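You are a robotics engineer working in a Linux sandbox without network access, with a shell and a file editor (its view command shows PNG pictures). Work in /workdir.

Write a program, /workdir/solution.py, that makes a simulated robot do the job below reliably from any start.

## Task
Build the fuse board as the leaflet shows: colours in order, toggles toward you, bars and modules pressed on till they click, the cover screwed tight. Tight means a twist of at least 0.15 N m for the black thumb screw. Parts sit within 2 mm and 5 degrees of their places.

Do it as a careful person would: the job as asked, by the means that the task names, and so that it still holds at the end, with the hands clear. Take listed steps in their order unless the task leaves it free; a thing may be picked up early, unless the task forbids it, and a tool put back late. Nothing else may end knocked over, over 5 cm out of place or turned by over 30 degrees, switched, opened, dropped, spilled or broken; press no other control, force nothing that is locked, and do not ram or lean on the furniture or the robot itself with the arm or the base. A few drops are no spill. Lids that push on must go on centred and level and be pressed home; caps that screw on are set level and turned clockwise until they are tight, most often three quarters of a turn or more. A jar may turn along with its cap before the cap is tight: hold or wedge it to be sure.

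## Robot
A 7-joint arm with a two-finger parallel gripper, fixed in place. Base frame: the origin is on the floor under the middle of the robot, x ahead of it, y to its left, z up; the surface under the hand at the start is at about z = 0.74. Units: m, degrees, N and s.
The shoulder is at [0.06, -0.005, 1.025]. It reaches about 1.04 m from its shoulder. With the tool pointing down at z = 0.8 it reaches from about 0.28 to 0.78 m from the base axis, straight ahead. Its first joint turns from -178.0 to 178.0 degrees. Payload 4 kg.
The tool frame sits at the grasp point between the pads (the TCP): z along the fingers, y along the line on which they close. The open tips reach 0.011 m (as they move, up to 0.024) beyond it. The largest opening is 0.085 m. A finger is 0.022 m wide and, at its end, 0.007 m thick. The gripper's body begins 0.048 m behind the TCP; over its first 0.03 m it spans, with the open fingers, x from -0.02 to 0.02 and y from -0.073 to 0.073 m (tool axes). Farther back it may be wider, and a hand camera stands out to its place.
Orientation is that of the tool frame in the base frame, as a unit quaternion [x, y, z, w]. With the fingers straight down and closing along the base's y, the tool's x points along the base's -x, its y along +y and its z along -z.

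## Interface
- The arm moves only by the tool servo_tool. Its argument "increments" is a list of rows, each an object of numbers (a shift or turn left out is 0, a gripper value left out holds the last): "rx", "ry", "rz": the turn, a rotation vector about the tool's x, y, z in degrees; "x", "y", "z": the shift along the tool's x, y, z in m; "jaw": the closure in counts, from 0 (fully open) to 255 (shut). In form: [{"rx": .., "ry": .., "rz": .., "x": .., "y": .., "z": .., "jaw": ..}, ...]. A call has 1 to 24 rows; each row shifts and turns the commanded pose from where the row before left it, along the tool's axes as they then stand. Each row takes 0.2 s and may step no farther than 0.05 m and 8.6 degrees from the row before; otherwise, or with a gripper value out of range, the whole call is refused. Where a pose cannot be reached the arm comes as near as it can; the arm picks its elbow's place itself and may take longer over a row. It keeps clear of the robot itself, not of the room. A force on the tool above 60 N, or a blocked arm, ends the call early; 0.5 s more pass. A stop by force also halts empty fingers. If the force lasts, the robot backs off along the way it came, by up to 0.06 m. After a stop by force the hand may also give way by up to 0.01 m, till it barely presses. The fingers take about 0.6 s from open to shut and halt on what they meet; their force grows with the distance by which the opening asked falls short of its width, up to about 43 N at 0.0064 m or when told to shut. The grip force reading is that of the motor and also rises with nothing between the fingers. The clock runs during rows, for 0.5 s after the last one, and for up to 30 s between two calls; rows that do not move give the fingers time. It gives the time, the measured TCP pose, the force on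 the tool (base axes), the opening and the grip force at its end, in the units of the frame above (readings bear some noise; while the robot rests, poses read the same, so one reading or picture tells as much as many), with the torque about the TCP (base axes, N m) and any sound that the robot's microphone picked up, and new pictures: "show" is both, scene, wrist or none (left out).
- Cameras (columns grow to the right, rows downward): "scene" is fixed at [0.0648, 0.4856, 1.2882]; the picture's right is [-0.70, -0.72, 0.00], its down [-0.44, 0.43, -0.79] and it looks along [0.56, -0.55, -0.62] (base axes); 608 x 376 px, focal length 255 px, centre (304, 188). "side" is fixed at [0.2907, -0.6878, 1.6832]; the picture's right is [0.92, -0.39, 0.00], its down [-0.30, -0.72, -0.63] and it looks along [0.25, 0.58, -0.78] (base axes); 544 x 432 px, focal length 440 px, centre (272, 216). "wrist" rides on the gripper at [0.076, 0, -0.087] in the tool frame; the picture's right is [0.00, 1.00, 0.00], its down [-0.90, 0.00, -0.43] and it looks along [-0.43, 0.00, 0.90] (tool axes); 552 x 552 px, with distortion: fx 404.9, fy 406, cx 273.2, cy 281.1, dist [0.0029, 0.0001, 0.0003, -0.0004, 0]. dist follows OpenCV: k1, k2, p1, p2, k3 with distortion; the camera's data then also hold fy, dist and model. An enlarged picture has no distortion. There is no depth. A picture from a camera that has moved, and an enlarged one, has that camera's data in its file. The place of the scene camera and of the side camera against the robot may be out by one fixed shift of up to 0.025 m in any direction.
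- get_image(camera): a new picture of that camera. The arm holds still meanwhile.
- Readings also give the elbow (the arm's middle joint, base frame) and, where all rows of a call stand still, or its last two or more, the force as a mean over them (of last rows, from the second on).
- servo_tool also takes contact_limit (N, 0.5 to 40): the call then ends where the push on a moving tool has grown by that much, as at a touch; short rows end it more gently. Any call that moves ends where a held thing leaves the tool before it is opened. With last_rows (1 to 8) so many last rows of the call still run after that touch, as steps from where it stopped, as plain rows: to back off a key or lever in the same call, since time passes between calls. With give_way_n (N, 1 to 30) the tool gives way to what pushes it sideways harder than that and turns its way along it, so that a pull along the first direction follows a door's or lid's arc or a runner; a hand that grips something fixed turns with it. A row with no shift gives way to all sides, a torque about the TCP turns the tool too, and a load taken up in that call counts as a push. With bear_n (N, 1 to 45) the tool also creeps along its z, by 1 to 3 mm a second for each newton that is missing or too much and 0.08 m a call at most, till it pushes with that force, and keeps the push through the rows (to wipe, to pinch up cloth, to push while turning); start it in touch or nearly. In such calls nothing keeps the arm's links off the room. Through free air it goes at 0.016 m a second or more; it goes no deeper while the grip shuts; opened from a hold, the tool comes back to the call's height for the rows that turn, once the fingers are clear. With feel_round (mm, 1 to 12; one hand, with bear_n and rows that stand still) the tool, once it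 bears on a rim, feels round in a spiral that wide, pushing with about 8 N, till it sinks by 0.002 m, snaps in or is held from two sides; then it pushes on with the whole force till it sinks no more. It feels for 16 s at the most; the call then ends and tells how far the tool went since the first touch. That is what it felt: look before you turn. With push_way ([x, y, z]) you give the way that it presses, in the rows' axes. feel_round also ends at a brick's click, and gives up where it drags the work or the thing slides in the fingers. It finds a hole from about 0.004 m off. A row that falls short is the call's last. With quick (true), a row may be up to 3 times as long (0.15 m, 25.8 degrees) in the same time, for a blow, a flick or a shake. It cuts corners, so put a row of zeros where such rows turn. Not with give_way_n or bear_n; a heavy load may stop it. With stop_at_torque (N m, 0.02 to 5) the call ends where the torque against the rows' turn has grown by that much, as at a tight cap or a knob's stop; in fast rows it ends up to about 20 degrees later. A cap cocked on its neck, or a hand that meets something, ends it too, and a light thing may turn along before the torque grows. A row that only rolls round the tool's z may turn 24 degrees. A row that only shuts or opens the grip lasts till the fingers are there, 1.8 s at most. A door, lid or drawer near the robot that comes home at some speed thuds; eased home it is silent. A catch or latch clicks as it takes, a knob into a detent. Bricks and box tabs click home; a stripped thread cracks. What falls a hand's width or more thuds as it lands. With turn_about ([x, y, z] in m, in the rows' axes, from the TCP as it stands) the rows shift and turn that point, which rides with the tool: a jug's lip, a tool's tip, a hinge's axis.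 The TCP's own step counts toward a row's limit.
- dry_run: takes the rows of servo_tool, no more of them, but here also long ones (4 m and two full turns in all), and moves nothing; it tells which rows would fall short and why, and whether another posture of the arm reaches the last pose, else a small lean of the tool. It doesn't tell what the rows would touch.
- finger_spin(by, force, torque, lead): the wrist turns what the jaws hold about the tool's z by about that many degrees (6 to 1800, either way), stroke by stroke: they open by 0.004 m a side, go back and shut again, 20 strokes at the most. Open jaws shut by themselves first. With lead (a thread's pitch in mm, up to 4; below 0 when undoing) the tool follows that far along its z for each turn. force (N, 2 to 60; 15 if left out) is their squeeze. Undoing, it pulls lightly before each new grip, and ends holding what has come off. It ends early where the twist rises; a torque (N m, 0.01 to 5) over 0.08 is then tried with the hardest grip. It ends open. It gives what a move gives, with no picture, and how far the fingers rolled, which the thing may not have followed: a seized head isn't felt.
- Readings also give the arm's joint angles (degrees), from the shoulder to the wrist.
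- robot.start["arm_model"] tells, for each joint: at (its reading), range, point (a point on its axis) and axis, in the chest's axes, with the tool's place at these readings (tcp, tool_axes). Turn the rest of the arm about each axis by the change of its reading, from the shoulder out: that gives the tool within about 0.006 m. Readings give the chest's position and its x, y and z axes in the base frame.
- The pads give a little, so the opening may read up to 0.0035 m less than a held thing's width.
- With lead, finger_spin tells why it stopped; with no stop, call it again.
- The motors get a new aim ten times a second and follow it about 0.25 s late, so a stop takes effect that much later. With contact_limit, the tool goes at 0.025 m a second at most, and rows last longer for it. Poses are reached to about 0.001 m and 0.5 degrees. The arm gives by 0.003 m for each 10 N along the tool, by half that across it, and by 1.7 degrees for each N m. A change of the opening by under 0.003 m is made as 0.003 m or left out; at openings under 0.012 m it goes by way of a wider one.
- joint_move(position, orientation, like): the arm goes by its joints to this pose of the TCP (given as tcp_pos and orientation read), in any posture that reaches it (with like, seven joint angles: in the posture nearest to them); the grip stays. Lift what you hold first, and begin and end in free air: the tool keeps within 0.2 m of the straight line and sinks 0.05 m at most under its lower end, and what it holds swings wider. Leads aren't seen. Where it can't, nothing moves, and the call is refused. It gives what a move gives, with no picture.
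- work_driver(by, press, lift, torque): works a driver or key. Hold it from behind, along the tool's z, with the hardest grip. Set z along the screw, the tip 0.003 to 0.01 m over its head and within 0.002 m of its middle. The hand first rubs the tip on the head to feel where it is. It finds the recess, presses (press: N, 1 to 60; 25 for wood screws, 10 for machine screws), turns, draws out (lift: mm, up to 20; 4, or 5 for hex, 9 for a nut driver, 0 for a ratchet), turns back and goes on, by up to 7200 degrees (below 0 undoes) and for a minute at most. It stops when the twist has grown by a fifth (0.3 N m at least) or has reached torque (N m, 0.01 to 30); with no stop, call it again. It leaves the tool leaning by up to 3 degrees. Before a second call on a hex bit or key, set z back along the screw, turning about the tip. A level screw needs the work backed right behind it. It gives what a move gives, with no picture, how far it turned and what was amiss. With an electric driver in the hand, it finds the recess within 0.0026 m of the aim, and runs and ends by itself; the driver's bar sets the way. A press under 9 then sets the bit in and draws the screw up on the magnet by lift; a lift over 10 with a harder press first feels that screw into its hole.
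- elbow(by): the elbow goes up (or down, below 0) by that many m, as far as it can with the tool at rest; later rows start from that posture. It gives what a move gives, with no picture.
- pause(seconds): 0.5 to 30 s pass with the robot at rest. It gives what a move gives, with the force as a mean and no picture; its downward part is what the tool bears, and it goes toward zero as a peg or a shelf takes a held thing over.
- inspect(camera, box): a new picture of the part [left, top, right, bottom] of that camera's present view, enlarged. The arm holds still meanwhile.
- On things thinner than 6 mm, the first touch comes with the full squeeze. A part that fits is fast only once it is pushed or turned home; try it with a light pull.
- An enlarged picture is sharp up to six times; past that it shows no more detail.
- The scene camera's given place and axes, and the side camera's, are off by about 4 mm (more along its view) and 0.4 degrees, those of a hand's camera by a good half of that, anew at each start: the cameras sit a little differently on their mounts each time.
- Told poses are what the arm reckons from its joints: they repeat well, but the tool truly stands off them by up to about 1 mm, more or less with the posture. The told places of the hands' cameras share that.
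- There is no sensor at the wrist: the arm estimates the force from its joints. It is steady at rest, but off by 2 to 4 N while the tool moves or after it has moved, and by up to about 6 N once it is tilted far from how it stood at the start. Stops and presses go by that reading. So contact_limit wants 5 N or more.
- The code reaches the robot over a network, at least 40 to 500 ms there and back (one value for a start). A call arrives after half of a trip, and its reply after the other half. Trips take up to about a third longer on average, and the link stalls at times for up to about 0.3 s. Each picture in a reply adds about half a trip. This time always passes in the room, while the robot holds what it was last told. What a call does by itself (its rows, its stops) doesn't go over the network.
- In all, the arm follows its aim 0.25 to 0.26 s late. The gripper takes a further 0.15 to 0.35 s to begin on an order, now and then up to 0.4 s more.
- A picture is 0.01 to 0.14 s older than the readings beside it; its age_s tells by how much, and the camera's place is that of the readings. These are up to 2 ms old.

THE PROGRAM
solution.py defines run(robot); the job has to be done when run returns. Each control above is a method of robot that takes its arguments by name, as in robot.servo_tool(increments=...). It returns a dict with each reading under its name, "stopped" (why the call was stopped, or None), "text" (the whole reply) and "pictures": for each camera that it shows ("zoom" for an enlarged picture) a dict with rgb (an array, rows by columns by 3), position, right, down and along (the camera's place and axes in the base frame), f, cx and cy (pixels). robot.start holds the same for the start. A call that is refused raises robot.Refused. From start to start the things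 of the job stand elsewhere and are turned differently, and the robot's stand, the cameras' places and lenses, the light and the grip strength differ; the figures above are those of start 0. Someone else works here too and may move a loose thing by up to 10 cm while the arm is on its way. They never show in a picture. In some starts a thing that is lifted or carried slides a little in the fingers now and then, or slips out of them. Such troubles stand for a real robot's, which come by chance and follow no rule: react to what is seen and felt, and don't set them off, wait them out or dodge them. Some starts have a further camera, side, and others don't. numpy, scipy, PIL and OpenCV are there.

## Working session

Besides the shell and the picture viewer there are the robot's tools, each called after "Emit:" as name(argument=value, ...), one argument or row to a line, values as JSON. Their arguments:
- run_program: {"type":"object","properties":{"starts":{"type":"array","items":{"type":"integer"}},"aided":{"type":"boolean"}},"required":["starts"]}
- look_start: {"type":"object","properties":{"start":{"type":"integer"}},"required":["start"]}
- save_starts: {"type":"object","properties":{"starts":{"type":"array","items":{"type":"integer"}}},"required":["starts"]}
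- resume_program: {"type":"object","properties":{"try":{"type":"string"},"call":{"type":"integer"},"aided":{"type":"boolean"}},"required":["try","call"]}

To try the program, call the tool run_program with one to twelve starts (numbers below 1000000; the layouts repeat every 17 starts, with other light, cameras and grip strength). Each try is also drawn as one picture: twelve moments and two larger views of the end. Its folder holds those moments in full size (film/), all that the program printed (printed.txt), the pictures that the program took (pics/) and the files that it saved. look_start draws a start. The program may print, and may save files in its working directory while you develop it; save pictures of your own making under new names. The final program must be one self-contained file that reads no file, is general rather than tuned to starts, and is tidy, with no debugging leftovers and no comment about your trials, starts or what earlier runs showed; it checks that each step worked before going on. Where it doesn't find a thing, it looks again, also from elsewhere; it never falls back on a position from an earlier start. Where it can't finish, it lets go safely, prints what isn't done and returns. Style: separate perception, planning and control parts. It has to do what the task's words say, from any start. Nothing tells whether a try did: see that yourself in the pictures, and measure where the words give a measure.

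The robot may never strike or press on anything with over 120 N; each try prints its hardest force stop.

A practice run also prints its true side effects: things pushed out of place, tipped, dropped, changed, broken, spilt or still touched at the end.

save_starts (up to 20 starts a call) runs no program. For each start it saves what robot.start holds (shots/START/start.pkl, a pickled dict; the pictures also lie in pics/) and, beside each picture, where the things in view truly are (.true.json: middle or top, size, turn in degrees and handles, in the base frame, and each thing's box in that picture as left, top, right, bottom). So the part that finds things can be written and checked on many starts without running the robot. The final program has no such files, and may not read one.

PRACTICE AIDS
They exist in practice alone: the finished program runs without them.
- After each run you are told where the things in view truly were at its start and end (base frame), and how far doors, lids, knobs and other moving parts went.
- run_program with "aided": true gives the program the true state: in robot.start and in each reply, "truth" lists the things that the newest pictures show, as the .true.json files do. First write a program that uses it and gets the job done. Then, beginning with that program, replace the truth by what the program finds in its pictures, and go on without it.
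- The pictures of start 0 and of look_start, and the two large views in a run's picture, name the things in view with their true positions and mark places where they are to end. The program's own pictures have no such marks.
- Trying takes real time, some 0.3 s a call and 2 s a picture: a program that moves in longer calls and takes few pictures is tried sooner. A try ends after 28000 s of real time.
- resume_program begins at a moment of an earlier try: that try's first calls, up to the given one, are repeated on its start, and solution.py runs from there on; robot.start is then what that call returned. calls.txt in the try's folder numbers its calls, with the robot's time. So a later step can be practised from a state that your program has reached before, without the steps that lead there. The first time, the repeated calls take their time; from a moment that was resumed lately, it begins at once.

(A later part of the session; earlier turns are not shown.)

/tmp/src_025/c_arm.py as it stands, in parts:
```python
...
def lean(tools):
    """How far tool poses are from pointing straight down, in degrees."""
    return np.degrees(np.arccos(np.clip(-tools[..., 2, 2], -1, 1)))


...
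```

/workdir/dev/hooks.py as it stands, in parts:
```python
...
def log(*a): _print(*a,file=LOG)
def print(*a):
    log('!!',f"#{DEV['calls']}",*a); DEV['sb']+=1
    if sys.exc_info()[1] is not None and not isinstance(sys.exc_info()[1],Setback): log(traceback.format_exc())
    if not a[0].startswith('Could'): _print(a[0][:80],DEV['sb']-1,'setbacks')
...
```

```bash
cd /workdir; cat src/f_plan.py
```

```text
# ======================================================================================
# Planning: how things can be held
# ======================================================================================

def pinches(kind):
    """Pairs of opposite faces to hold a thing by: the axis across them, their box in mm, and a cost."""
    half = kind.shape.corners[:, 0].max() / MM
    if kind in MODULES:
        return [(1, (half, 22.5, (42, 68)), 0), (0, (half, 22.5, (6, 68)), 0),
                (2, (half, (22.5, 39), (0, 42)), 0.6), (2, (half, (-39, -22.5), (0, 42)), 0.6)]
    if kind in BARS:
        return [(1, (20, 7, (1, 14)), 0), (1, (20, 3.65, (15, 21.6)), 0.3), (2, (16, 3, (0, 23.2)), 0.3),
                (0, (38.5, 3.65, (15, 21.6)), 0.3), (0, (42, 6.5, (0.5, 14.5)), 0.8)]
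    return {BLANK: [(1, (half, 22.5, (42, 68)), 0), (0, (half, 22.5, (6, 68)), 0), (1, (half, 27, (6, 42)), 0.2),
                    (2, (half, 17, (6, 70)), 0.4)],
            ENTRY: [(0, (15, 7, (0, 25.7)), 0), (1, (15, 7, (0, 25.7)), 0), (2, (15, 7, (0, 25.7)), 0.2)],
            COMB: [(0, (15, 4.8, (7, 20)), 0), (1, (15, 4.8, (0, 20)), 0)],
            SCREW: [(0, (12.7, 4, (5.8, 15.7)), 0)],
            COVER: [(1, (40, (18, 32), (36.6, 52.6)), 0), (1, (50, (-84, -45.3), (14, 36.6)), 0.5)],
            CASE: [(1, (30, (RAIL_Y - 17.5, RAIL_Y + 17.5), (22, 30.5)), 0)]}[kind]


def rests(kind):
    """The turns in which a thing stays put on the mat."""
    upright, on_faces, on_sides = [np.eye(3)], [turn(X, 90), turn(X, -90)], [turn(Y, 90), turn(Y, -90)]
    if kind in MODULES or kind is BLANK:
        return upright + on_sides
    if kind is ENTRY:
        return upright + on_faces + on_sides
    if kind is SCREW:
        return upright + [turn(X, 66), turn(X, 90)]
    return upright if kind in (COVER, CASE) else on_faces


class Grips:
    """Ways to hold a thing: tool poses in the thing's frame, the widths held, and how poor each is."""

    def __init__(self, frames, widths, costs):
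        self.frames, self.widths, self.costs = np.asarray(frames), np.asarray(widths), np.asarray(costs)

    def __len__(self):
        return len(self.costs)

    def __getitem__(self, chosen):
        chosen = np.atleast_1d(chosen)
        return Grips(self.frames[chosen], self.widths[chosen], self.costs[chosen])


def pinch_grips(kind, axis, box, cost):
    """The grips on one pair of faces, from all round and at several depths."""
    ranges = np.array([(-r, r) if np.isscalar(r) else r for r in box], float) * MM
    width, across = ranges[axis, 1] - ranges[axis, 0], np.eye(3)[axis]
    ticks = [[low / 2 + high / 2] if k == axis else np.arange(low + MM / 2, high, MM)
             for k, (low, high) in enumerate(ranges)]
    face = np.stack(np.meshgrid(*ticks), -1).reshape(-1, 3)
    centre, weight = face.mean(0), kind.shape.filling.mean(0)
    heavy = kind in (CASE, COVER)
    rows = []
    for angle in range(0, 360, 15):
        ahead = turn(across, angle) @ np.eye(3)[axis - 1]
        side = np.cross(across, ahead)
        depths, offsets = (face - centre) @ ahead, (face - centre) @ side
        for offset in np.array((0, 2.5, -2.5, 5, -5, 8, -8, 12, -12, 17, -17)) * MM:
            beside = abs(offsets - offset) < PAD_HALF_WIDTH
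            if not beside.any():
                continue
            for tip in depths[beside].min() + np.array((4.5, 6, 8, 10, 12.5, 15.5, 19, 23, 28)) * MM:
                held = beside & (depths < tip)
                area = held.sum()
                if area < 14 or tip > depths[beside].max() + 6 * MM:
                    continue
                lever = weight - face[held].mean(0)
                lever = abs(lever @ side) * (4 if heavy else 1) + 0.3 * abs(lever @ ahead)
                poor = (cost + 3 * math.exp(-area / 40) + math.exp(-area / 200) + lever / 0.04
                        + 0.6 * (offsets[held].mean() - offset) ** 2 / PAD_HALF_WIDTH ** 2)
                point = centre + offset * side + (tip - tip_reach(width)) * ahead
                rows += [(pose(point, np.c_[s * side, s * across, ahead]), round(width, 4), poor) for s in SIDES]
    return Grips(*zip(*rows))


@functools.lru_cache(maxsize=None)
def grips_of(kind):
    """All grips in which nothing of the hand but its pads touches the thing."""
    rows = []
    for pinch in pinches(kind):
        grips = pinch_grips(kind, *pinch)
        width = grips.widths[0]
        room = hand_boxes(width + 1.2 * MM).clearance(grips.frames, kind.shape.boxes, 2 * MM)
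        grips = grips[room > 0.5 * MM]
        if kind.round:
            grips = grips[grips.costs < grips.costs.min() + 0.9]
        for twin in kind.symmetries[:12:2] if kind.round else [np.eye(4)]:
            rows += zip(twin @ grips.frames, grips.widths, grips.costs)
    return Grips(*zip(*rows))


# ======================================================================================
# Planning: routes through free air
# ======================================================================================

ARM_AXIS = np.array((0.06, 0.0, 0.0))
CAMERA_AWAY = np.diag([1.0, -1, -1])
TABLE_BOX = Boxes(np.array([(0.6, 0, TABLE_Z - 0.1)]), np.eye(3)[None], np.array([(1, 1.5, 0.1)]))
CRUISE_Z = TABLE_Z + 0.115


def polar(tool):
    """A tool pose as bearing, radius, height, lean and roll; the roll's seam is where the wrist's is."""
    place = tool[:3, 3] - ARM_AXIS
    bearing = math.atan2(place[1], place[0])
    rotation = turn(Z, -math.degrees(bearing)) @ tool[:3, :3]
    swing = unit(np.cross(-Z, rotation[:, 2])) * math.radians(lean(tool))
    roll = CAMERA_AWAY @ Rotation.from_rotvec(-swing).as_matrix() @ rotation
    return np.r_[bearing, math.hypot(*place[:2]), place[2], swing[:2], math.atan2(roll[1, 0], roll[0, 0])]


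def unpolar(values):
    values = np.atleast_2d(values)
    bearing = Rotation.from_rotvec(values[:, :1] * Z).as_matrix()
    tools = np.tile(np.eye(4), (len(values), 1, 1))
    tools[:, :3, :3] = (bearing @ Rotation.from_rotvec(np.c_[values[:, 3:5], np.zeros(len(values))]).as_matrix()
                        @ CAMERA_AWAY @ Rotation.from_rotvec(values[:, 5:] * Z).as_matrix())
    tools[:, :3, 3] = bearing[:, :, 0] * values[:, 1:2] + values[:, 2:3] * Z + ARM_AXIS
    return tools


def sweep(start, goal, shift, angle, eased=False):
    """Tool poses from one to the other, round the arm's axis, in steps of about this size at most."""
    first, change = polar(start), polar(goal) - polar(start)
    length = np.linalg.norm(change[:3] * (max(first[1], first[1] + change[1]), 1, 1))
    turning = math.degrees(np.linalg.norm(change[3:5]) + abs(change[5] - change[0]) + 0.3 * abs(change[0]))
    count = max(1, math.ceil(max(length / shift, turning / angle)))
    steps = np.r_[0.35, 0.7, np.ones(count - 1), 0.6, 0.25] if eased else np.ones(count)
    return unpolar(first + np.outer(np.cumsum(steps) / steps.sum(), change))


def backed(tools, distance):
    return tools @ pose((0, 0, -distance))


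class Hold:
    """A thing in the hand: its pose in the tool frame, the width held, and where it was taken from."""

    def __init__(self, thing, frame, width):
        self.thing, self.frame, self.width, self.origin = thing, frame, width, thing.frame

    @property
    def grip(self):
        return Grips([inverse(self.frame)], [self.width], [0.0])

    @property
    def boxes(self):
        return self.thing.shape.boxes.at(self.frame)

    @property
    def pivot(self):
        """The middle of what lies between the pads."""
        points = carry(self.frame, self.thing.shape.filling)
        points = points[(abs(points[:, 0]) < PAD_HALF_WIDTH) & (points[:, 2] < tip_reach(self.width))]
        return points.mean(0) * (1, 0, 1) if len(points) else tip_reach(self.width) * Z


def laden_boxes(opening, hold):
    return hand_boxes(round(opening, 3)) + (hold.boxes if hold else Boxes.none())


class Router:
    """Finds ways on which the hand, and what it holds, keeps clear of all known things."""

    def __init__(self, arm, scene):
        self.arm, self.scene = arm, scene

    def obstacles(self, *left_out):
        return self.scene.obstacles(*left_out) + TABLE_BOX

    def via(self, tool, height, radius):
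        """The pose above a tool pose, drawn in to a radius and as far as the arm's reach asks."""
        values = np.tile(polar(tool), (12, 1))
        values[:, 2] = max(height, tool[2, 3])
        values[:, 1] = min(radius, values[0, 1]) - 0.012 * np.arange(12)
        tools = unpolar(values)
        return tools[np.isfinite(self.arm.strain(tools)).argmax()]

    def route(self, start, goal, opening, hold=None, low=False):
        """The corners of a clear way, or None. Long ways keep above all things, unless `low`."""
        boxes = laden_boxes(opening, hold)
        obstacles = self.obstacles(hold and hold.thing)
        ends = boxes.clearance([start, goal], obstacles)
        least_bend = min(6, *self.arm.bend(np.array([start, goal]))) - 3
        far = np.linalg.norm(start[:2, 3] - goal[:2, 3]) > 0.1 and not low
        hanging = max(tool[2, 3] - boxes.at(tool).lowest() for tool in (start, goal))
        base = max(start[2, 3], goal[2, 3], CRUISE_Z + hanging if far else 0)
        direct = [[goal]] if not far or min(start[2, 3], goal[2, 3]) > CRUISE_Z + hanging else []
        detours = ([self.via(tool, base + lift, drawn_in)
                    for tool, drawn_in in ((start, 1), (start, radius), (goal, radius), (goal, 1))] + [goal]
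                   for lift in (0, 0.015, 0.03, 0.05, 0.08, 0.12, 0.17) for radius in (1, 0.55, 0.44, 0.38, 0.32))
        for way in itertools.chain(direct, detours):
            corners = [start]
            for corner in way:
                if not np.allclose(corner, corners[-1], atol=3e-4):
                    corners.append(corner)
            if len(corners) == 1:
                return [goal]
            tools = np.concatenate([sweep(a, b, 0.008, 3) for a, b in zip(corners, corners[1:])])
            offsets = tools[:, None] - np.array([start, goal])
            aside = (np.linalg.norm(offsets[..., :2, 3], axis=2)
                     + 0.07 * np.linalg.norm(offsets[..., :3, :3], axis=(2, 3)))
            wanted = np.minimum((ends - 1.5 * MM + 0.1 * aside).min(1), 0.012)
            under_way = np.linalg.norm(offsets[..., :3, 3], axis=2).min(1) > 0.03
            if (boxes.clearance(tools, obstacles) >= wanted).all() and self._in_reach(tools[under_way], least_bend):
                return corners[1:]
        return None

    def _in_reach(self, tools, least_bend):
        if not len(tools):
            return True
        return self.arm.bend(tools).min() > least_bend and np.isfinite(self.arm.strain(tools[::3])).mean() > 0.8

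    def viewpoints(self, thing, mount, hold, start, count, before=()):
        """Tool poses from which the camera sees a thing well, from sides that differ."""
        middle, distance = thing.middle, 0.165 + 0.8 * thing.shape.radius
        tools, sides = [], []
        for slant, azimuth in [(0, 0)] + list(itertools.product((18, 33, 48), range(0, 360, 30))):
            side = turn(Z, azimuth) @ turn(Y, slant) @ Z
            swing = turn(turn(Z, azimuth) @ Y, slant) @ turn(Z, heading(middle))
            for roll in (0, 45, -45, 90, -90, 125, -125):
                camera = pose(middle + distance * side, swing @ turn(Z, roll) @ np.c_[-Y, -X, -Z] @ turn(X, -7))
                tools.append(camera @ inverse(mount))
                sides.append(side)
        tools, sides = np.array(tools), np.array(sides)
        costs = self.arm.strain(tools) + (lean(tools) / 60) ** 2
        usable = np.isfinite(costs) & (lean(tools) < 68)
        tools, sides, costs = tools[usable], sides[usable], costs[usable]
        room = laden_boxes(FULL_OPENING, hold).clearance(tools, self.obstacles(hold and hold.thing), 0.03)
        costs[room < 0.022] = np.inf
        probes = carry(thing.frame, thing.shape.filling[:40])
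        for side in np.unique(sides, axis=0):
            costs[(sides == side).all(1)] += 4 * self.scene.hidden(middle + distance * side, probes, thing).mean()
        chosen, taken = [], [unit(eye - middle) for eye in before]
        values = np.array([polar(tool) for tool in tools]).reshape(-1, 6)
        while len(chosen) < count and np.isfinite(costs).any():
            travel = abs(values - polar(chosen[-1] if chosen else start)) @ (0.5, 1, 1, 0.15, 0.15, 0.35)
            alike = sum(np.exp(-(np.degrees(np.arccos(np.clip(sides @ side, -1, 1))) / 38) ** 2) for side in taken)
            k = (costs + travel + 3 * alike + 0.8 * (sides[:, 2] > 0.9)).argmin()
            chosen.append(tools[k])
            taken.append(sides[k])
            costs[k] = np.inf
        return chosen


# ======================================================================================
# Planning: from where a thing lies to its seat, by way of the mat if it has to be turned
# ======================================================================================

REGRASP_COST = 2.5
MOST_LEAN = 63
LEAST_GAP = 2.5 * MM
STAND_OFF = 0.035
KNOB_CLEAR = KNOB_WIDTH + 7 * MM
ASKEW = (0, 6, -6, 12, -12, 20, -20, 35, -35, 60, -60, 90, -90)


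def opened(width, gap_per_side):
    return round(min(width + 2 * gap_per_side, FULL_OPENING), 4)


def crowding(room):
    """The cost of passing something this closely."""
    return np.where(room > 0.4 * MM, 1.5 * np.exp(-room / (1.5 * MM)), np.inf)


class Planner:
    """Chooses grips, and places to set things down."""

    def __init__(self, router):
        self.router, self.arm, self.scene = router, router.arm, router.scene

    def hand_costs(self, frame, grips, obstacles, rise=0.03):
        """What each grip costs on a thing at this pose, where the hand comes or goes along its own
        axis, and rises or sinks with the thing."""
        tools = frame @ grips.frames
        costs = np.where(lean(tools) < MOST_LEAN, 0.7 * (lean(tools) / 45) ** 2, np.inf)
        live = np.flatnonzero(np.isfinite(costs))
        poses = tools[live], raised(tools[live], 0.02), backed(tools[live], STAND_OFF)
        costs[live] += np.max([self.arm.strain(each) for each in poses], axis=0)
        for width in np.unique(grips.widths):
            room = np.full(len(grips), 0.008)
            wide = opened(width, LEAST_GAP)
            for opening, poses in [(width, tools), (wide, tools),
                                   (wide, backed(tools, 0.012)), (wide, backed(tools, STAND_OFF)),
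                                   (width, raised(tools, rise / 2)), (width, raised(tools, rise))]:
                live = np.flatnonzero(np.isfinite(costs) & (grips.widths == width) & (room > 0))
                room[live] = np.minimum(room[live], hand_boxes(opening).clearance(poses[live], obstacles, 0.008))
            costs += np.where(grips.widths == width, crowding(room), 0)
        return costs

    def seat_costs(self, thing, grips, seat):
        """For each grip, the cost of seating the thing with it, and which twin of the seat suits it."""
        twins, obstacles = seat.base.frame @ np.array(seat.twins()), self.router.obstacles(thing)
        costs = np.array([self.hand_costs(twin, grips, obstacles) for twin in twins])
        costs += seat.upright * (lean(twins[0] @ grips.frames) / 45) ** 2
        return costs.min(0), costs.argmin(0)

    def stands(self, kind):
        """Seats in which a thing that cannot stand by itself may wait to be taken another way."""
        tray = self.scene.module_tray
        return [comb_stand(tray)] if kind is COMB and tray.frame is not None else []

    def rest_costs(self, thing, grips):
        """For each way to rest on the bare mat, and then for each stand, the cost of each grip."""
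        rows = []
        for rotation in rests(thing.kind):
            tools = lying(thing.kind, rotation, (0.5, 0)) @ grips.frames
            room = np.zeros(len(grips))
            for width in np.unique(grips.widths):
                live = (grips.widths == width) & (lean(tools) < MOST_LEAN)
                room[live] = np.minimum(*(hand_boxes(opening).clearance(tools[live], TABLE_BOX, 0.008)
                                          for opening in (width, opened(width, LEAST_GAP))))
            rows.append(crowding(room - 0.5 * MM) + 0.7 * (lean(tools) / 45) ** 2 + 2 * (lean(tools) > 50))
        return np.array(rows + [self.seat_costs(thing, grips, stand)[0] for stand in self.stands(thing.kind)])

    def outlook(self, thing, seat):
        """The cost of getting to the seat: from each rest by each grip, and from each grip in the hand."""
        grips = grips_of(thing.kind)
        seating, resting = self.seat_costs(thing, grips, seat)[0], self.rest_costs(thing, grips)
        from_hand = seating
        for _ in range(4):
            from_rest = grips.costs + resting + from_hand
            from_hand = np.minimum(seating, (resting + REGRASP_COST + from_rest.min(1)[:, None]).min(0))
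        return from_rest, from_hand

    def choose_grip(self, thing, onward, shunned=()):
        """The grip whose own cost and `onward` cost are least, or None. Tool poses that have failed are shunned."""
        grips = grips_of(thing.kind)
        costs = grips.costs + onward
        live = np.flatnonzero(np.isfinite(costs))
        costs[live] += self.hand_costs(thing.frame, grips[live], self.router.obstacles(thing))
        tools = thing.frame @ grips.frames
        for tool in shunned:
            alike = np.einsum("nij,ij->n", tools[:, :3, :3], tool[:3, :3]) > 2.96
            costs += 2 * (alike & (np.linalg.norm(tools[:, :3, 3] - tool[:3, 3], axis=1) < 0.03))
        return grips[costs.argmin()] if np.isfinite(costs).any() else None

    def blocker(self, thing, seat):
        """A loose part that is in the way of all routes of a thing to its seat, or None."""
        places = [thing.middle] + [stand.frame[:3, 3] for stand in self.stands(thing.kind) + [seat]]
        distances = {part: np.linalg.norm(part.middle - places, axis=1).min() for part in self.scene.loose(thing)}
        frames = {part: part.frame for part in sorted(distances, key=distances.get)[:4] if distances[part] < 0.2}
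        try:
            for part in frames:
                part.frame = None
                if self.choose_grip(thing, self.outlook(thing, seat)[1]) is not None:
                    return part
        finally:
            for part, frame in frames.items():
                part.frame = frame
        return None

    def widest(self, tool, width, thing):
        """How far the fingers may open round a thing without coming near others."""
        tools, obstacles = [backed(tool, distance) for distance in (0, 0.012, STAND_OFF)], self.router.obstacles(thing)
        openings = [opened(width, gap_mm * MM) for gap_mm in (LEAST_GAP / MM, 4, 6, 8)]
        rooms = [hand_boxes(opening).clearance(tools, obstacles, 3 * MM).min() for opening in openings]
        return max(opening for opening, room in zip(openings, rooms) if room >= rooms[0] - 0.2 * MM)

    def scoop(self, tool, thing):
        """The tool poses in which one open finger goes down beside a thing that barely fits, and pushes it along."""
        steps = [(3, 10), (1, 10), (-1, 10), (-2.5, 10), (-3, 8), (-3.5, 6), (-4, 4), (-4.5, 2), (-5, 0)]
        ways, costs = [], []
        for side in SIDES:
            tip = pose((0, side * FULL_OPENING / 2, tip_reach(FULL_OPENING)))
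            ways.append([tool @ shift_mm(y=side * aside) @ tip @ turned(X, side * cant) @ inverse(tip)
                         for aside, cant in steps])
            room = hand_boxes(FULL_OPENING).clearance(ways[-1], self.router.obstacles(thing)).min()
            costs.append(min(self.arm.strain(backed(ways[-1][0], 0.025))[0], 20) + min(crowding(room), 3))
        return ways[np.argmin(costs)]

    def fingertips_on(self, thing):
        """The tool pose in which the shut fingers stand upright on top of a thing, or None."""
        top = thing.shape.corners[:, 2].max() + tip_reach(0)
        asides, yaws = np.array(list(itertools.product(range(-6, 7, 3), range(0, 360, 30)))).T
        frames = [pose((0, aside * MM, top), turn(Z, yaw) @ CAMERA_AWAY) for aside, yaw in zip(asides, yaws)]
        touches = Grips(frames, np.zeros(len(frames)), abs(asides) / 6)
        costs = touches.costs + self.hand_costs(thing.frame, touches, self.router.obstacles(thing))
        return thing.frame @ frames[costs.argmin()] if np.isfinite(costs).any() else None

    def destination(self, hold, seat, from_rest):
        """Where to take a held thing: a seat and the pose on its base, or None and a pose on the mat."""
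        thing, turns = hold.thing, rests(hold.thing.kind)
        costs = np.r_[self.rest_costs(thing, hold.grip)[:, 0] + REGRASP_COST + from_rest.min(1) + 0.5,
                      self.seat_costs(thing, hold.grip, seat)[0]]
        for k in np.argsort(costs)[:np.isfinite(costs).sum()]:
            if k >= len(turns):
                chosen = (self.stands(thing.kind) + [seat])[k - len(turns)]
                return chosen, chosen.twins()[self.seat_costs(thing, hold.grip, chosen)[1][0]]
            frame = self.rest_place(hold, turns[k], from_rest[k])
            if frame is not None:
                return None, frame
        return None, self.any_rest(hold)

    def any_rest(self, hold):
        """A place on the mat for a held thing, at worst where it was taken from."""
        thing, turns = hold.thing, rests(hold.thing.kind)
        if thing.kind is CASE:
            free = CASE.shape.outline.clearance(levelled(thing.frame), self.scene.obstacles(thing))[0] > 2 * MM
            return levelled(thing.frame) if free else hold.origin
        if carry(hold.origin, thing.shape.hull)[:, 2].min() < TABLE_Z + 3 * MM:
            turns = turns + [hold.origin[:3, :3]]
        places = (self.rest_place(hold, rotation) for rotation in turns)
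        return next((frame for frame in places if frame is not None), hold.origin)

    def rest_place(self, hold, rotation, onward=None):
        """A free place and heading at which to set a thing down, so that it can be taken up again."""
        kind, obstacles = hold.thing.kind, self.router.obstacles(hold.thing)
        spots = area_grid(0.04, ((0.32, 0.70), (-0.52, 0.53))).reshape(-1, 3)
        spots = spots[self.scene.table.holds(spots[:, :2], 0.6 * kind.shape.radius + 0.04)]
        post = Boxes(np.array([(0, 0, 0.06)]), np.eye(3)[None], np.array([(0.001, 0.001, 0.058)]))
        things = self.scene.obstacles(hold.thing)
        free = post.clearance([pose(spot) for spot in spots], things, 0.3) - 0.6 * kind.shape.radius
        spot_costs = 2 * np.exp(-free / 0.04) + 1.5 * np.linalg.norm(spots[:, :2] - (0.46, 0), axis=1)
        best = np.argsort(spot_costs)[:24]
        frames = np.array([lying(kind, turn(Z, yaw) @ rotation, spots[k]) for k in best for yaw in range(0, 360, 20)])
        costs = np.repeat(spot_costs[best], 18)
        costs[kind.shape.outline.clearance(frames, things) < 0.012] = np.inf
        following = [] if onward is None else [grips_of(kind)[onward.argmin()]]
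        for grip in [hold.grip] + following:
            each = Grips(frames @ grip.frames[0], np.repeat(grip.widths, len(frames)), costs)
            turned_round = Grips(each.frames @ turned(Z, 180), each.widths, costs)
            options = [each] if grip not in following else [each, turned_round]
            costs = costs + np.min([self.hand_costs(np.eye(4), option, obstacles) for option in options], axis=0)
        return frames[costs.argmin()] if np.isfinite(costs).any() else None

    def case_place(self):
        """The pose in which the case faces the robot best within easy reach; None if it stands as well now."""
        case = self.scene.case
        spots = area_grid(0.01, ((0.42, 0.62), (-0.25, 0.15))).reshape(-1, 3)
        spots = spots[self.scene.table.holds(spots[:, :2], 0.11)]
        rotations = [turn(Z, -90 + askew) for askew in ASKEW]
        frames = np.array([pose(spot, rotation) for rotation in rotations for spot in spots])
        room = case.shape.outline.clearance(frames, self.scene.obstacles(case), 0.03)
        frames, room = np.r_[[case.frame], frames[room > 6 * MM]], np.r_[0.03, room[room > 6 * MM]]
        loose = sum(np.exp(-case.shape.outline.clearance(frames, part.shape.outline.at(part.frame), 0.12) / 0.025)
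                    for part in self.scene.loose())
        askew = np.degrees(np.arccos(np.clip(frames[:, 0, 1], -1, 1)))
        costs = (((frames[:, 0, 3] - 0.52) / 0.06) ** 2 + (frames[:, 1, 3] / 0.3) ** 2 + askew / 8
                 + 4 * np.exp(-room / 0.006) + 2 * loose)
        costs[0] += 20 * (angle_between(case.frame[:3, 2], Z) > 1.5)
        return frames[costs.argmin()] if costs.min() < costs[0] - 1.2 else None

    def stroke(self, screw, axis, height):
        """How to turn a screw that stands so high over home: the tool pose and the rolls free from it, or None.

        The hand may dip as it rolls, so it keeps well above what it passes over."""
        rolls, obstacles = np.arange(-240, 241, 4), self.router.obstacles(screw)
        tool = axis @ pose((0, 0, KNOB_TOP + height - 10 * MM + tip_reach(KNOB_WIDTH)), CAMERA_AWAY)
        tools, wrist = np.array([tool @ turned(Z, roll) for roll in rolls]), np.degrees(polar(tool)[5]) + rolls
        room = np.minimum(*(hand_boxes(KNOB_CLEAR).clearance(raised(tools, -dip), obstacles) for dip in (0, 2 * MM)))
        runs, count = ndimage.label((room > 1.2 * MM) & (abs(wrist) < 125) & np.isfinite(self.arm.strain(tools)))
        longest = max((rolls[runs == run + 1] for run in range(count)), key=len, default=None)
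        return None if longest is None else (tool, longest[0], longest[-1])


def lying(kind, rotation, spot):
    """The pose of a thing turned so, with its middle over a spot of the mat and touching it."""
    place = np.r_[spot[:2], TABLE_Z] - rotation @ kind.shape.middle * (1, 1, 0)
    return pose(place - Z * (kind.shape.hull @ rotation[2]).min(), rotation)
```

```bash
cd /workdir; cat > dev/slips.py <<'EOF'
import sys,glob,re,collections
runs=sorted(sum((glob.glob(f'runs/{r}_start*/log.txt') for r in sys.argv[1:]),[]))
stat=collections.defaultdict(lambda:[0,0,0])
for f in runs:
    cur=None; seq=[]
    for line in open(f):
        m=re.match(r' pick (.*?) \[(.*?)\] w(\d+) c([\d.]+) lean(\d+)',line)
        if m:
            v=[float(x) for x in m.group(2).split()]
            name=m.group(1)
            name='module' if ('breaker' in name or 'isolator' in name or 'leakage' in name) else ('bar' if name.endswith('bar') and 'comb' not in name else name)
            cur=(name,m.group(3),int(round(int(m.group(5))/20)*20)); stat[cur][0]+=1; seq.append('.')
        if line.startswith('!!') and 'slipped' in line: stat[cur][1]+=1; seq[-1]='S'
        if line.startswith('!!') and 'slid' in line: stat[cur][2]+=1; seq[-1]='s'
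    print(f[5:18],''.join(seq))
for k in sorted(stat): print(k,stat[k])
EOF
python dev/slips.py 023 024 025; cat src/g_control.py
```

```text
023_start68/l ...........s.........s.....s..
023_start70/l .....S.......s...............s.
023_start71/l ...........................
023_start72/l ..........SS......s..S...........
023_start73/l .S.....s.........S.s..SSS....
023_start77/l ............................
023_start81/l .............s...S.S......s...
023_start82/l .......................s...
023_start83/l ........................s...
023_start84/l ..........................
024_start86/l ....s......s.....S...s........
024_start90/l .s...........S...s....S..S...
024_start91/l S...S..............S.S.....s...ss................
024_start92/l ..........................
024_start93/l .....................s
024_start94/l ............Ss..S.S.......s..s..
024_start95/l ......S.......S......s.S.....S......
024_start96/l .S.S.......S.Ss.ss.........S..S.S...
024_start97/l .....S.SS.......ss.....s..Ss.....
024_start98/l .....................s.....
025_start100/ .Ss...s..............s..s.....
025_start101/ ..........................
025_start102/ .s.........................
025_start103/ .s.S.....s.....S.....s...S.s...
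025_start108/ ..s................sS.....
025_start110/ .........................
025_start87/l .s.s.......................
025_start88/l S..S.........................
025_start89/l S.S....S.................SS.S
025_start99/l ...........................
('bar', '14', 0) [21, 2, 2]
('bar', '14', 20) [2, 0, 0]
('bar', '23', 0) [22, 2, 0]
('bar', '84', 0) [10, 3, 3]
('bar', '84', 20) [3, 0, 1]
('bar', '84', 40) [6, 1, 0]
('bar', '84', 60) [43, 1, 2]
('blank', '18', 0) [2, 0, 0]
('blank', '18', 40) [1, 0, 0]
('blank', '45', 0) [47, 1, 8]
('blank', '45', 20) [5, 0, 0]
('blank', '54', 0) [9, 0, 0]
('blank', '54', 20) [8, 0, 0]
('blank', '54', 40) [35, 4, 2]
('blank', '64', 0) [6, 0, 0]
('blank', '64', 20) [21, 2, 0]
('cable entry', '14', 0) [115, 3, 5]
('cable entry', '14', 20) [11, 1, 0]
('cable entry', '14', 40) [1, 0, 0]
('cable entry', '26', 0) [3, 0, 0]
('cable entry', '30', 0) [6, 0, 0]
('cable entry', '30', 20) [5, 0, 0]
('cable entry', '30', 40) [10, 3, 0]
('case', '35', 0) [37, 3, 0]
('comb', '30', 0) [37, 2, 7]
('comb', '30', 20) [5, 2, 0]
('comb', '30', 40) [14, 1, 0]
('comb', '30', 60) [16, 3, 0]
('cover', '14', 0) [6, 1, 1]
('cover', '14', 20) [11, 0, 1]
('cover', '14', 40) [14, 2, 1]
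('cover', '39', 40) [1, 0, 0]
('module', '36', 20) [16, 0, 0]
('module', '42', 0) [1, 0, 0]
('module', '42', 20) [1, 0, 0]
('module', '45', 0) [223, 11, 18]
('module', '45', 20) [21, 1, 0]
('module', '45', 40) [19, 1, 0]
('module', '45', 60) [1, 0, 0]
('thumb screw', '25', 0) [61, 0, 0]
('thumb screw', '25', 20) [3, 0, 1]
('thumb screw', '25', 40) [6, 0, 0]
('thumb screw', '25', 60) [1, 0, 0]


# ======================================================================================
# Control: the hand and its camera
# ======================================================================================

JAW_STEP = 0.334 * MM
MOST_ROWS = 24
ROW_KEYS = ("x", "y", "z", "rx", "ry", "rz")


class Setback(Exception):
    """Something did not go as planned; the step may be tried again."""


class Refusal(Setback):
    """The robot would not make a move."""


class Surprise(Setback):
    """Things are not where they were thought to be; the hand may keep what it holds while plans are made afresh."""


class Hand:
    """Moves the tool by poses, and keeps the latest readings."""

    def __init__(self, robot):
        self.robot, self.hold, self.clicks = robot, None, 0
        self._note(robot.start)
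        self.aim = self.tool

    def _note(self, reply):
        self.tool = pose(reply["tcp_pos"], Rotation.from_quat(reply["orientation"]).as_matrix())
        self.opening, self.stopped = reply["gripper_width"], reply.get("stopped")
        self.joints, self.push = reply["joint angles"], reply["wrist_force"][2]
        heard = str(reply.get("heard"))
        self.clicks += ("snap" in heard or "click" in heard) - ("pop" in heard)
        if self.hold:
            self.hold.thing.frame = self.tool @ self.hold.frame

    @property
    def wound_up(self):
        """Whether the wrist is bent back or turned so far that it will soon meet its ends."""
        return self.joints[5] < 0 or abs(self.joints[4]) > 135

    def _call(self, control, **arguments):
        try:
            self._note(control(**arguments))
        except self.robot.Refused as refusal:
            self.aim = self.tool
            raise Refusal(f"the robot refused a move ({refusal})") from refusal
        if self.stopped:
            self.aim = self.tool
        if self.hold and self.opening < self.hold.width - 5.5 * MM:
            self.hold.thing.lose()
            self.hold = None
            raise Setback("it slipped out of the fingers")
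        return not self.stopped

    def servo(self, tools, opening=None, **options):
        """Steps through commanded poses; False if the arm was stopped. What is held stays held."""
        for first in range(0, len(tools), MOST_ROWS):
            rows = []
            for tool in tools[first:first + MOST_ROWS]:
                step = twist(inverse(self.aim) @ tool)
                rows.append(dict(zip(ROW_KEYS, np.r_[step[:3], np.degrees(step[3:])].tolist())))
                self.aim = tool
            if opening is not None and self.hold is None:
                rows[0]["jaw"] = int(np.clip(round((FULL_OPENING - opening) / JAW_STEP), 0, 255))
            if not self._call(self.robot.servo_tool, increments=rows, **options):
                return False
        return True

    def anchor(self):
        """In free air the commanded pose is close to the measured one; True if it was thought to be."""
        distance, angle = gap(self.aim, self.tool)
        if distance > 2 * MM or angle > 1:
            self.aim = self.tool
        return self.aim is not self.tool

    def line(self, goal, step=0.015, **options):
        """Goes straight to a commanded pose."""
        start = self.aim
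        change = twist(inverse(start) @ goal)
        count = math.ceil(max(np.linalg.norm(change[:3]) / step, np.linalg.norm(change[3:]) / 0.1, 1e-3))
        return self.servo([start @ untwist(change * (k + 1) / count) for k in range(count)], **options)

    def lower(self, distance, limit, step=0.004):
        """Goes down until something pushes back; True if nothing did."""
        return self.line(raised(self.aim, -distance), step, contact_limit=limit)

    def bear(self, force, rows=8, **options):
        """Pushes straight down with a force."""
        self.servo([self.aim] * rows, bear_n=force, push_way=(-self.tool[2, :3]).tolist(), **options)
        self.aim = self.tool

    def nudge_down(self, force):
        """Pushes down in small steps up to a force, but not on after a click or once the fingers slide."""
        height, clicks = self.tool[2, 3], self.clicks
        for _ in range(9):
            moved = self.servo([raised(self.aim, -2 * MM)])
            if not moved or self.push > force or self.clicks > clicks or height - self.tool[2, 3] > 1.8 * MM:
                break
        self.aim = self.tool

    def steer(self, goal, way, stages, limit=8.0, point=(0, 0, 0)):
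        """Goes along a direction to a goal in stages. Each takes out some of the error that the last one
        left at a point of the tool."""
        left = way * (way @ (self.tool - goal)[:3, 3])
        mark, shift, swing = self.aim, np.zeros(3), np.zeros(3)
        for k in range(1, stages + 1):
            shift += 0.6 * (carry(mark, point) - carry(self.tool, point))
            swing += 0.3 * twist(inverse(self.tool) @ mark)[3:]
            mark = pose(left * (1 - k / stages)) @ goal
            if not self.line(pose(shift) @ mark @ untwist(np.r_[0, 0, 0, swing]), 0.004, contact_limit=limit):
                return False
        return True

    def follow(self, corners, opening=None, pace=1.0):
        """Travels by way of the corners of a route; False if it did not get to the last one."""
        starts = [self.aim] + corners[:-1]
        tools = np.concatenate([sweep(a, b, 0.034 * pace, 7.5 * pace, eased=True) for a, b in zip(starts, corners)])
        if not self.servo(tools, opening):
            return False
        if not self.anchor() and gap(self.tool, corners[-1])[0] < 0.02:
            self.line(corners[-1], 0.008)
            self.anchor()
        distance, angle = gap(self.tool, corners[-1])
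        return distance < 4 * MM and angle < 2.5

    def jump(self, goal, joints):
        """Goes by the joints, which also sets the arm's posture; False if the robot found no way."""
        self.aim = goal
        with contextlib.suppress(Refusal):
            return self._call(self.robot.joint_move, position=goal[:3, 3].tolist(), like=joints.tolist(),
                              orientation=Rotation.from_matrix(goal[:3, :3]).as_quat().tolist())
        return False

    def roll(self, angle, **options):
        """Turns about the tool's axis."""
        count = max(1, math.ceil(abs(angle) / 23))
        return self.servo([self.aim @ turned(Z, angle * (k + 1) / count) for k in range(count)], **options)

    def twist_tight(self, angle, torque):
        """Turns what is between the fingers by an angle at most; True if it held against the torque."""
        self._call(self.robot.finger_spin, by=float(angle), force=20, torque=torque, lead=THREAD_PITCH / MM)
        self.aim = self.tool
        return "torque asked" in str(self.stopped)

    def set_opening(self, opening):
        self.servo([self.aim], opening)


class Camera:
    """Takes enlarged pictures with the hand's camera, and corrects its told place."""

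    def __init__(self, hand):
        self.hand, self.correction, self.gains = hand, np.eye(4), 1.0
        self.lens = hand.robot.start["pictures"]["wrist"]
        self.told_mount, self.mounts = inverse(hand.tool) @ self.told(self.lens), []

    @staticmethod
    def told(data):
        left, _, right = np.linalg.svd(np.c_[data["right"], data["down"], data["along"]])
        return pose(data["position"], left @ right)

    @property
    def mount(self):
        return self.told_mount @ self.correction

    def snap(self, target=None, radius=None):
        """A picture of the whole view, or of so much of it as shows a sphere round the target."""
        size = len(self.lens["rgb"])
        middle, half = np.full(2, size / 2), size // 2
        if target is not None:
            local = carry(inverse(self.hand.tool @ self.mount), target)
            middle = local[:2] / max(local[2], 0.02) * self.lens["f"] + (self.lens["cx"], self.lens["cy"])
            half = int(np.clip(radius / max(local[2], 0.02) * self.lens["f"], size / 10, size // 2))
        left, top = (int(value) for value in np.clip(middle - half, 0, size - 2 * half))
        box = [left, top, left + 2 * half, top + 2 * half]
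        data = self.hand.robot.inspect(camera="wrist", box=box)["pictures"]["zoom"]
        told = self.told(data)
        self.mounts.append(twist(inverse(self.hand.tool) @ told))
        self.told_mount = untwist(np.median(self.mounts[:15], 0))
        centre, tool = (data["cx"] - 0.5, data["cy"] - 0.5), told @ inverse(self.told_mount)
        return Picture(np.ascontiguousarray(data["rgb"]), told @ self.correction, data["f"], centre, tool,
                       self.hand.opening, self.gains)
```

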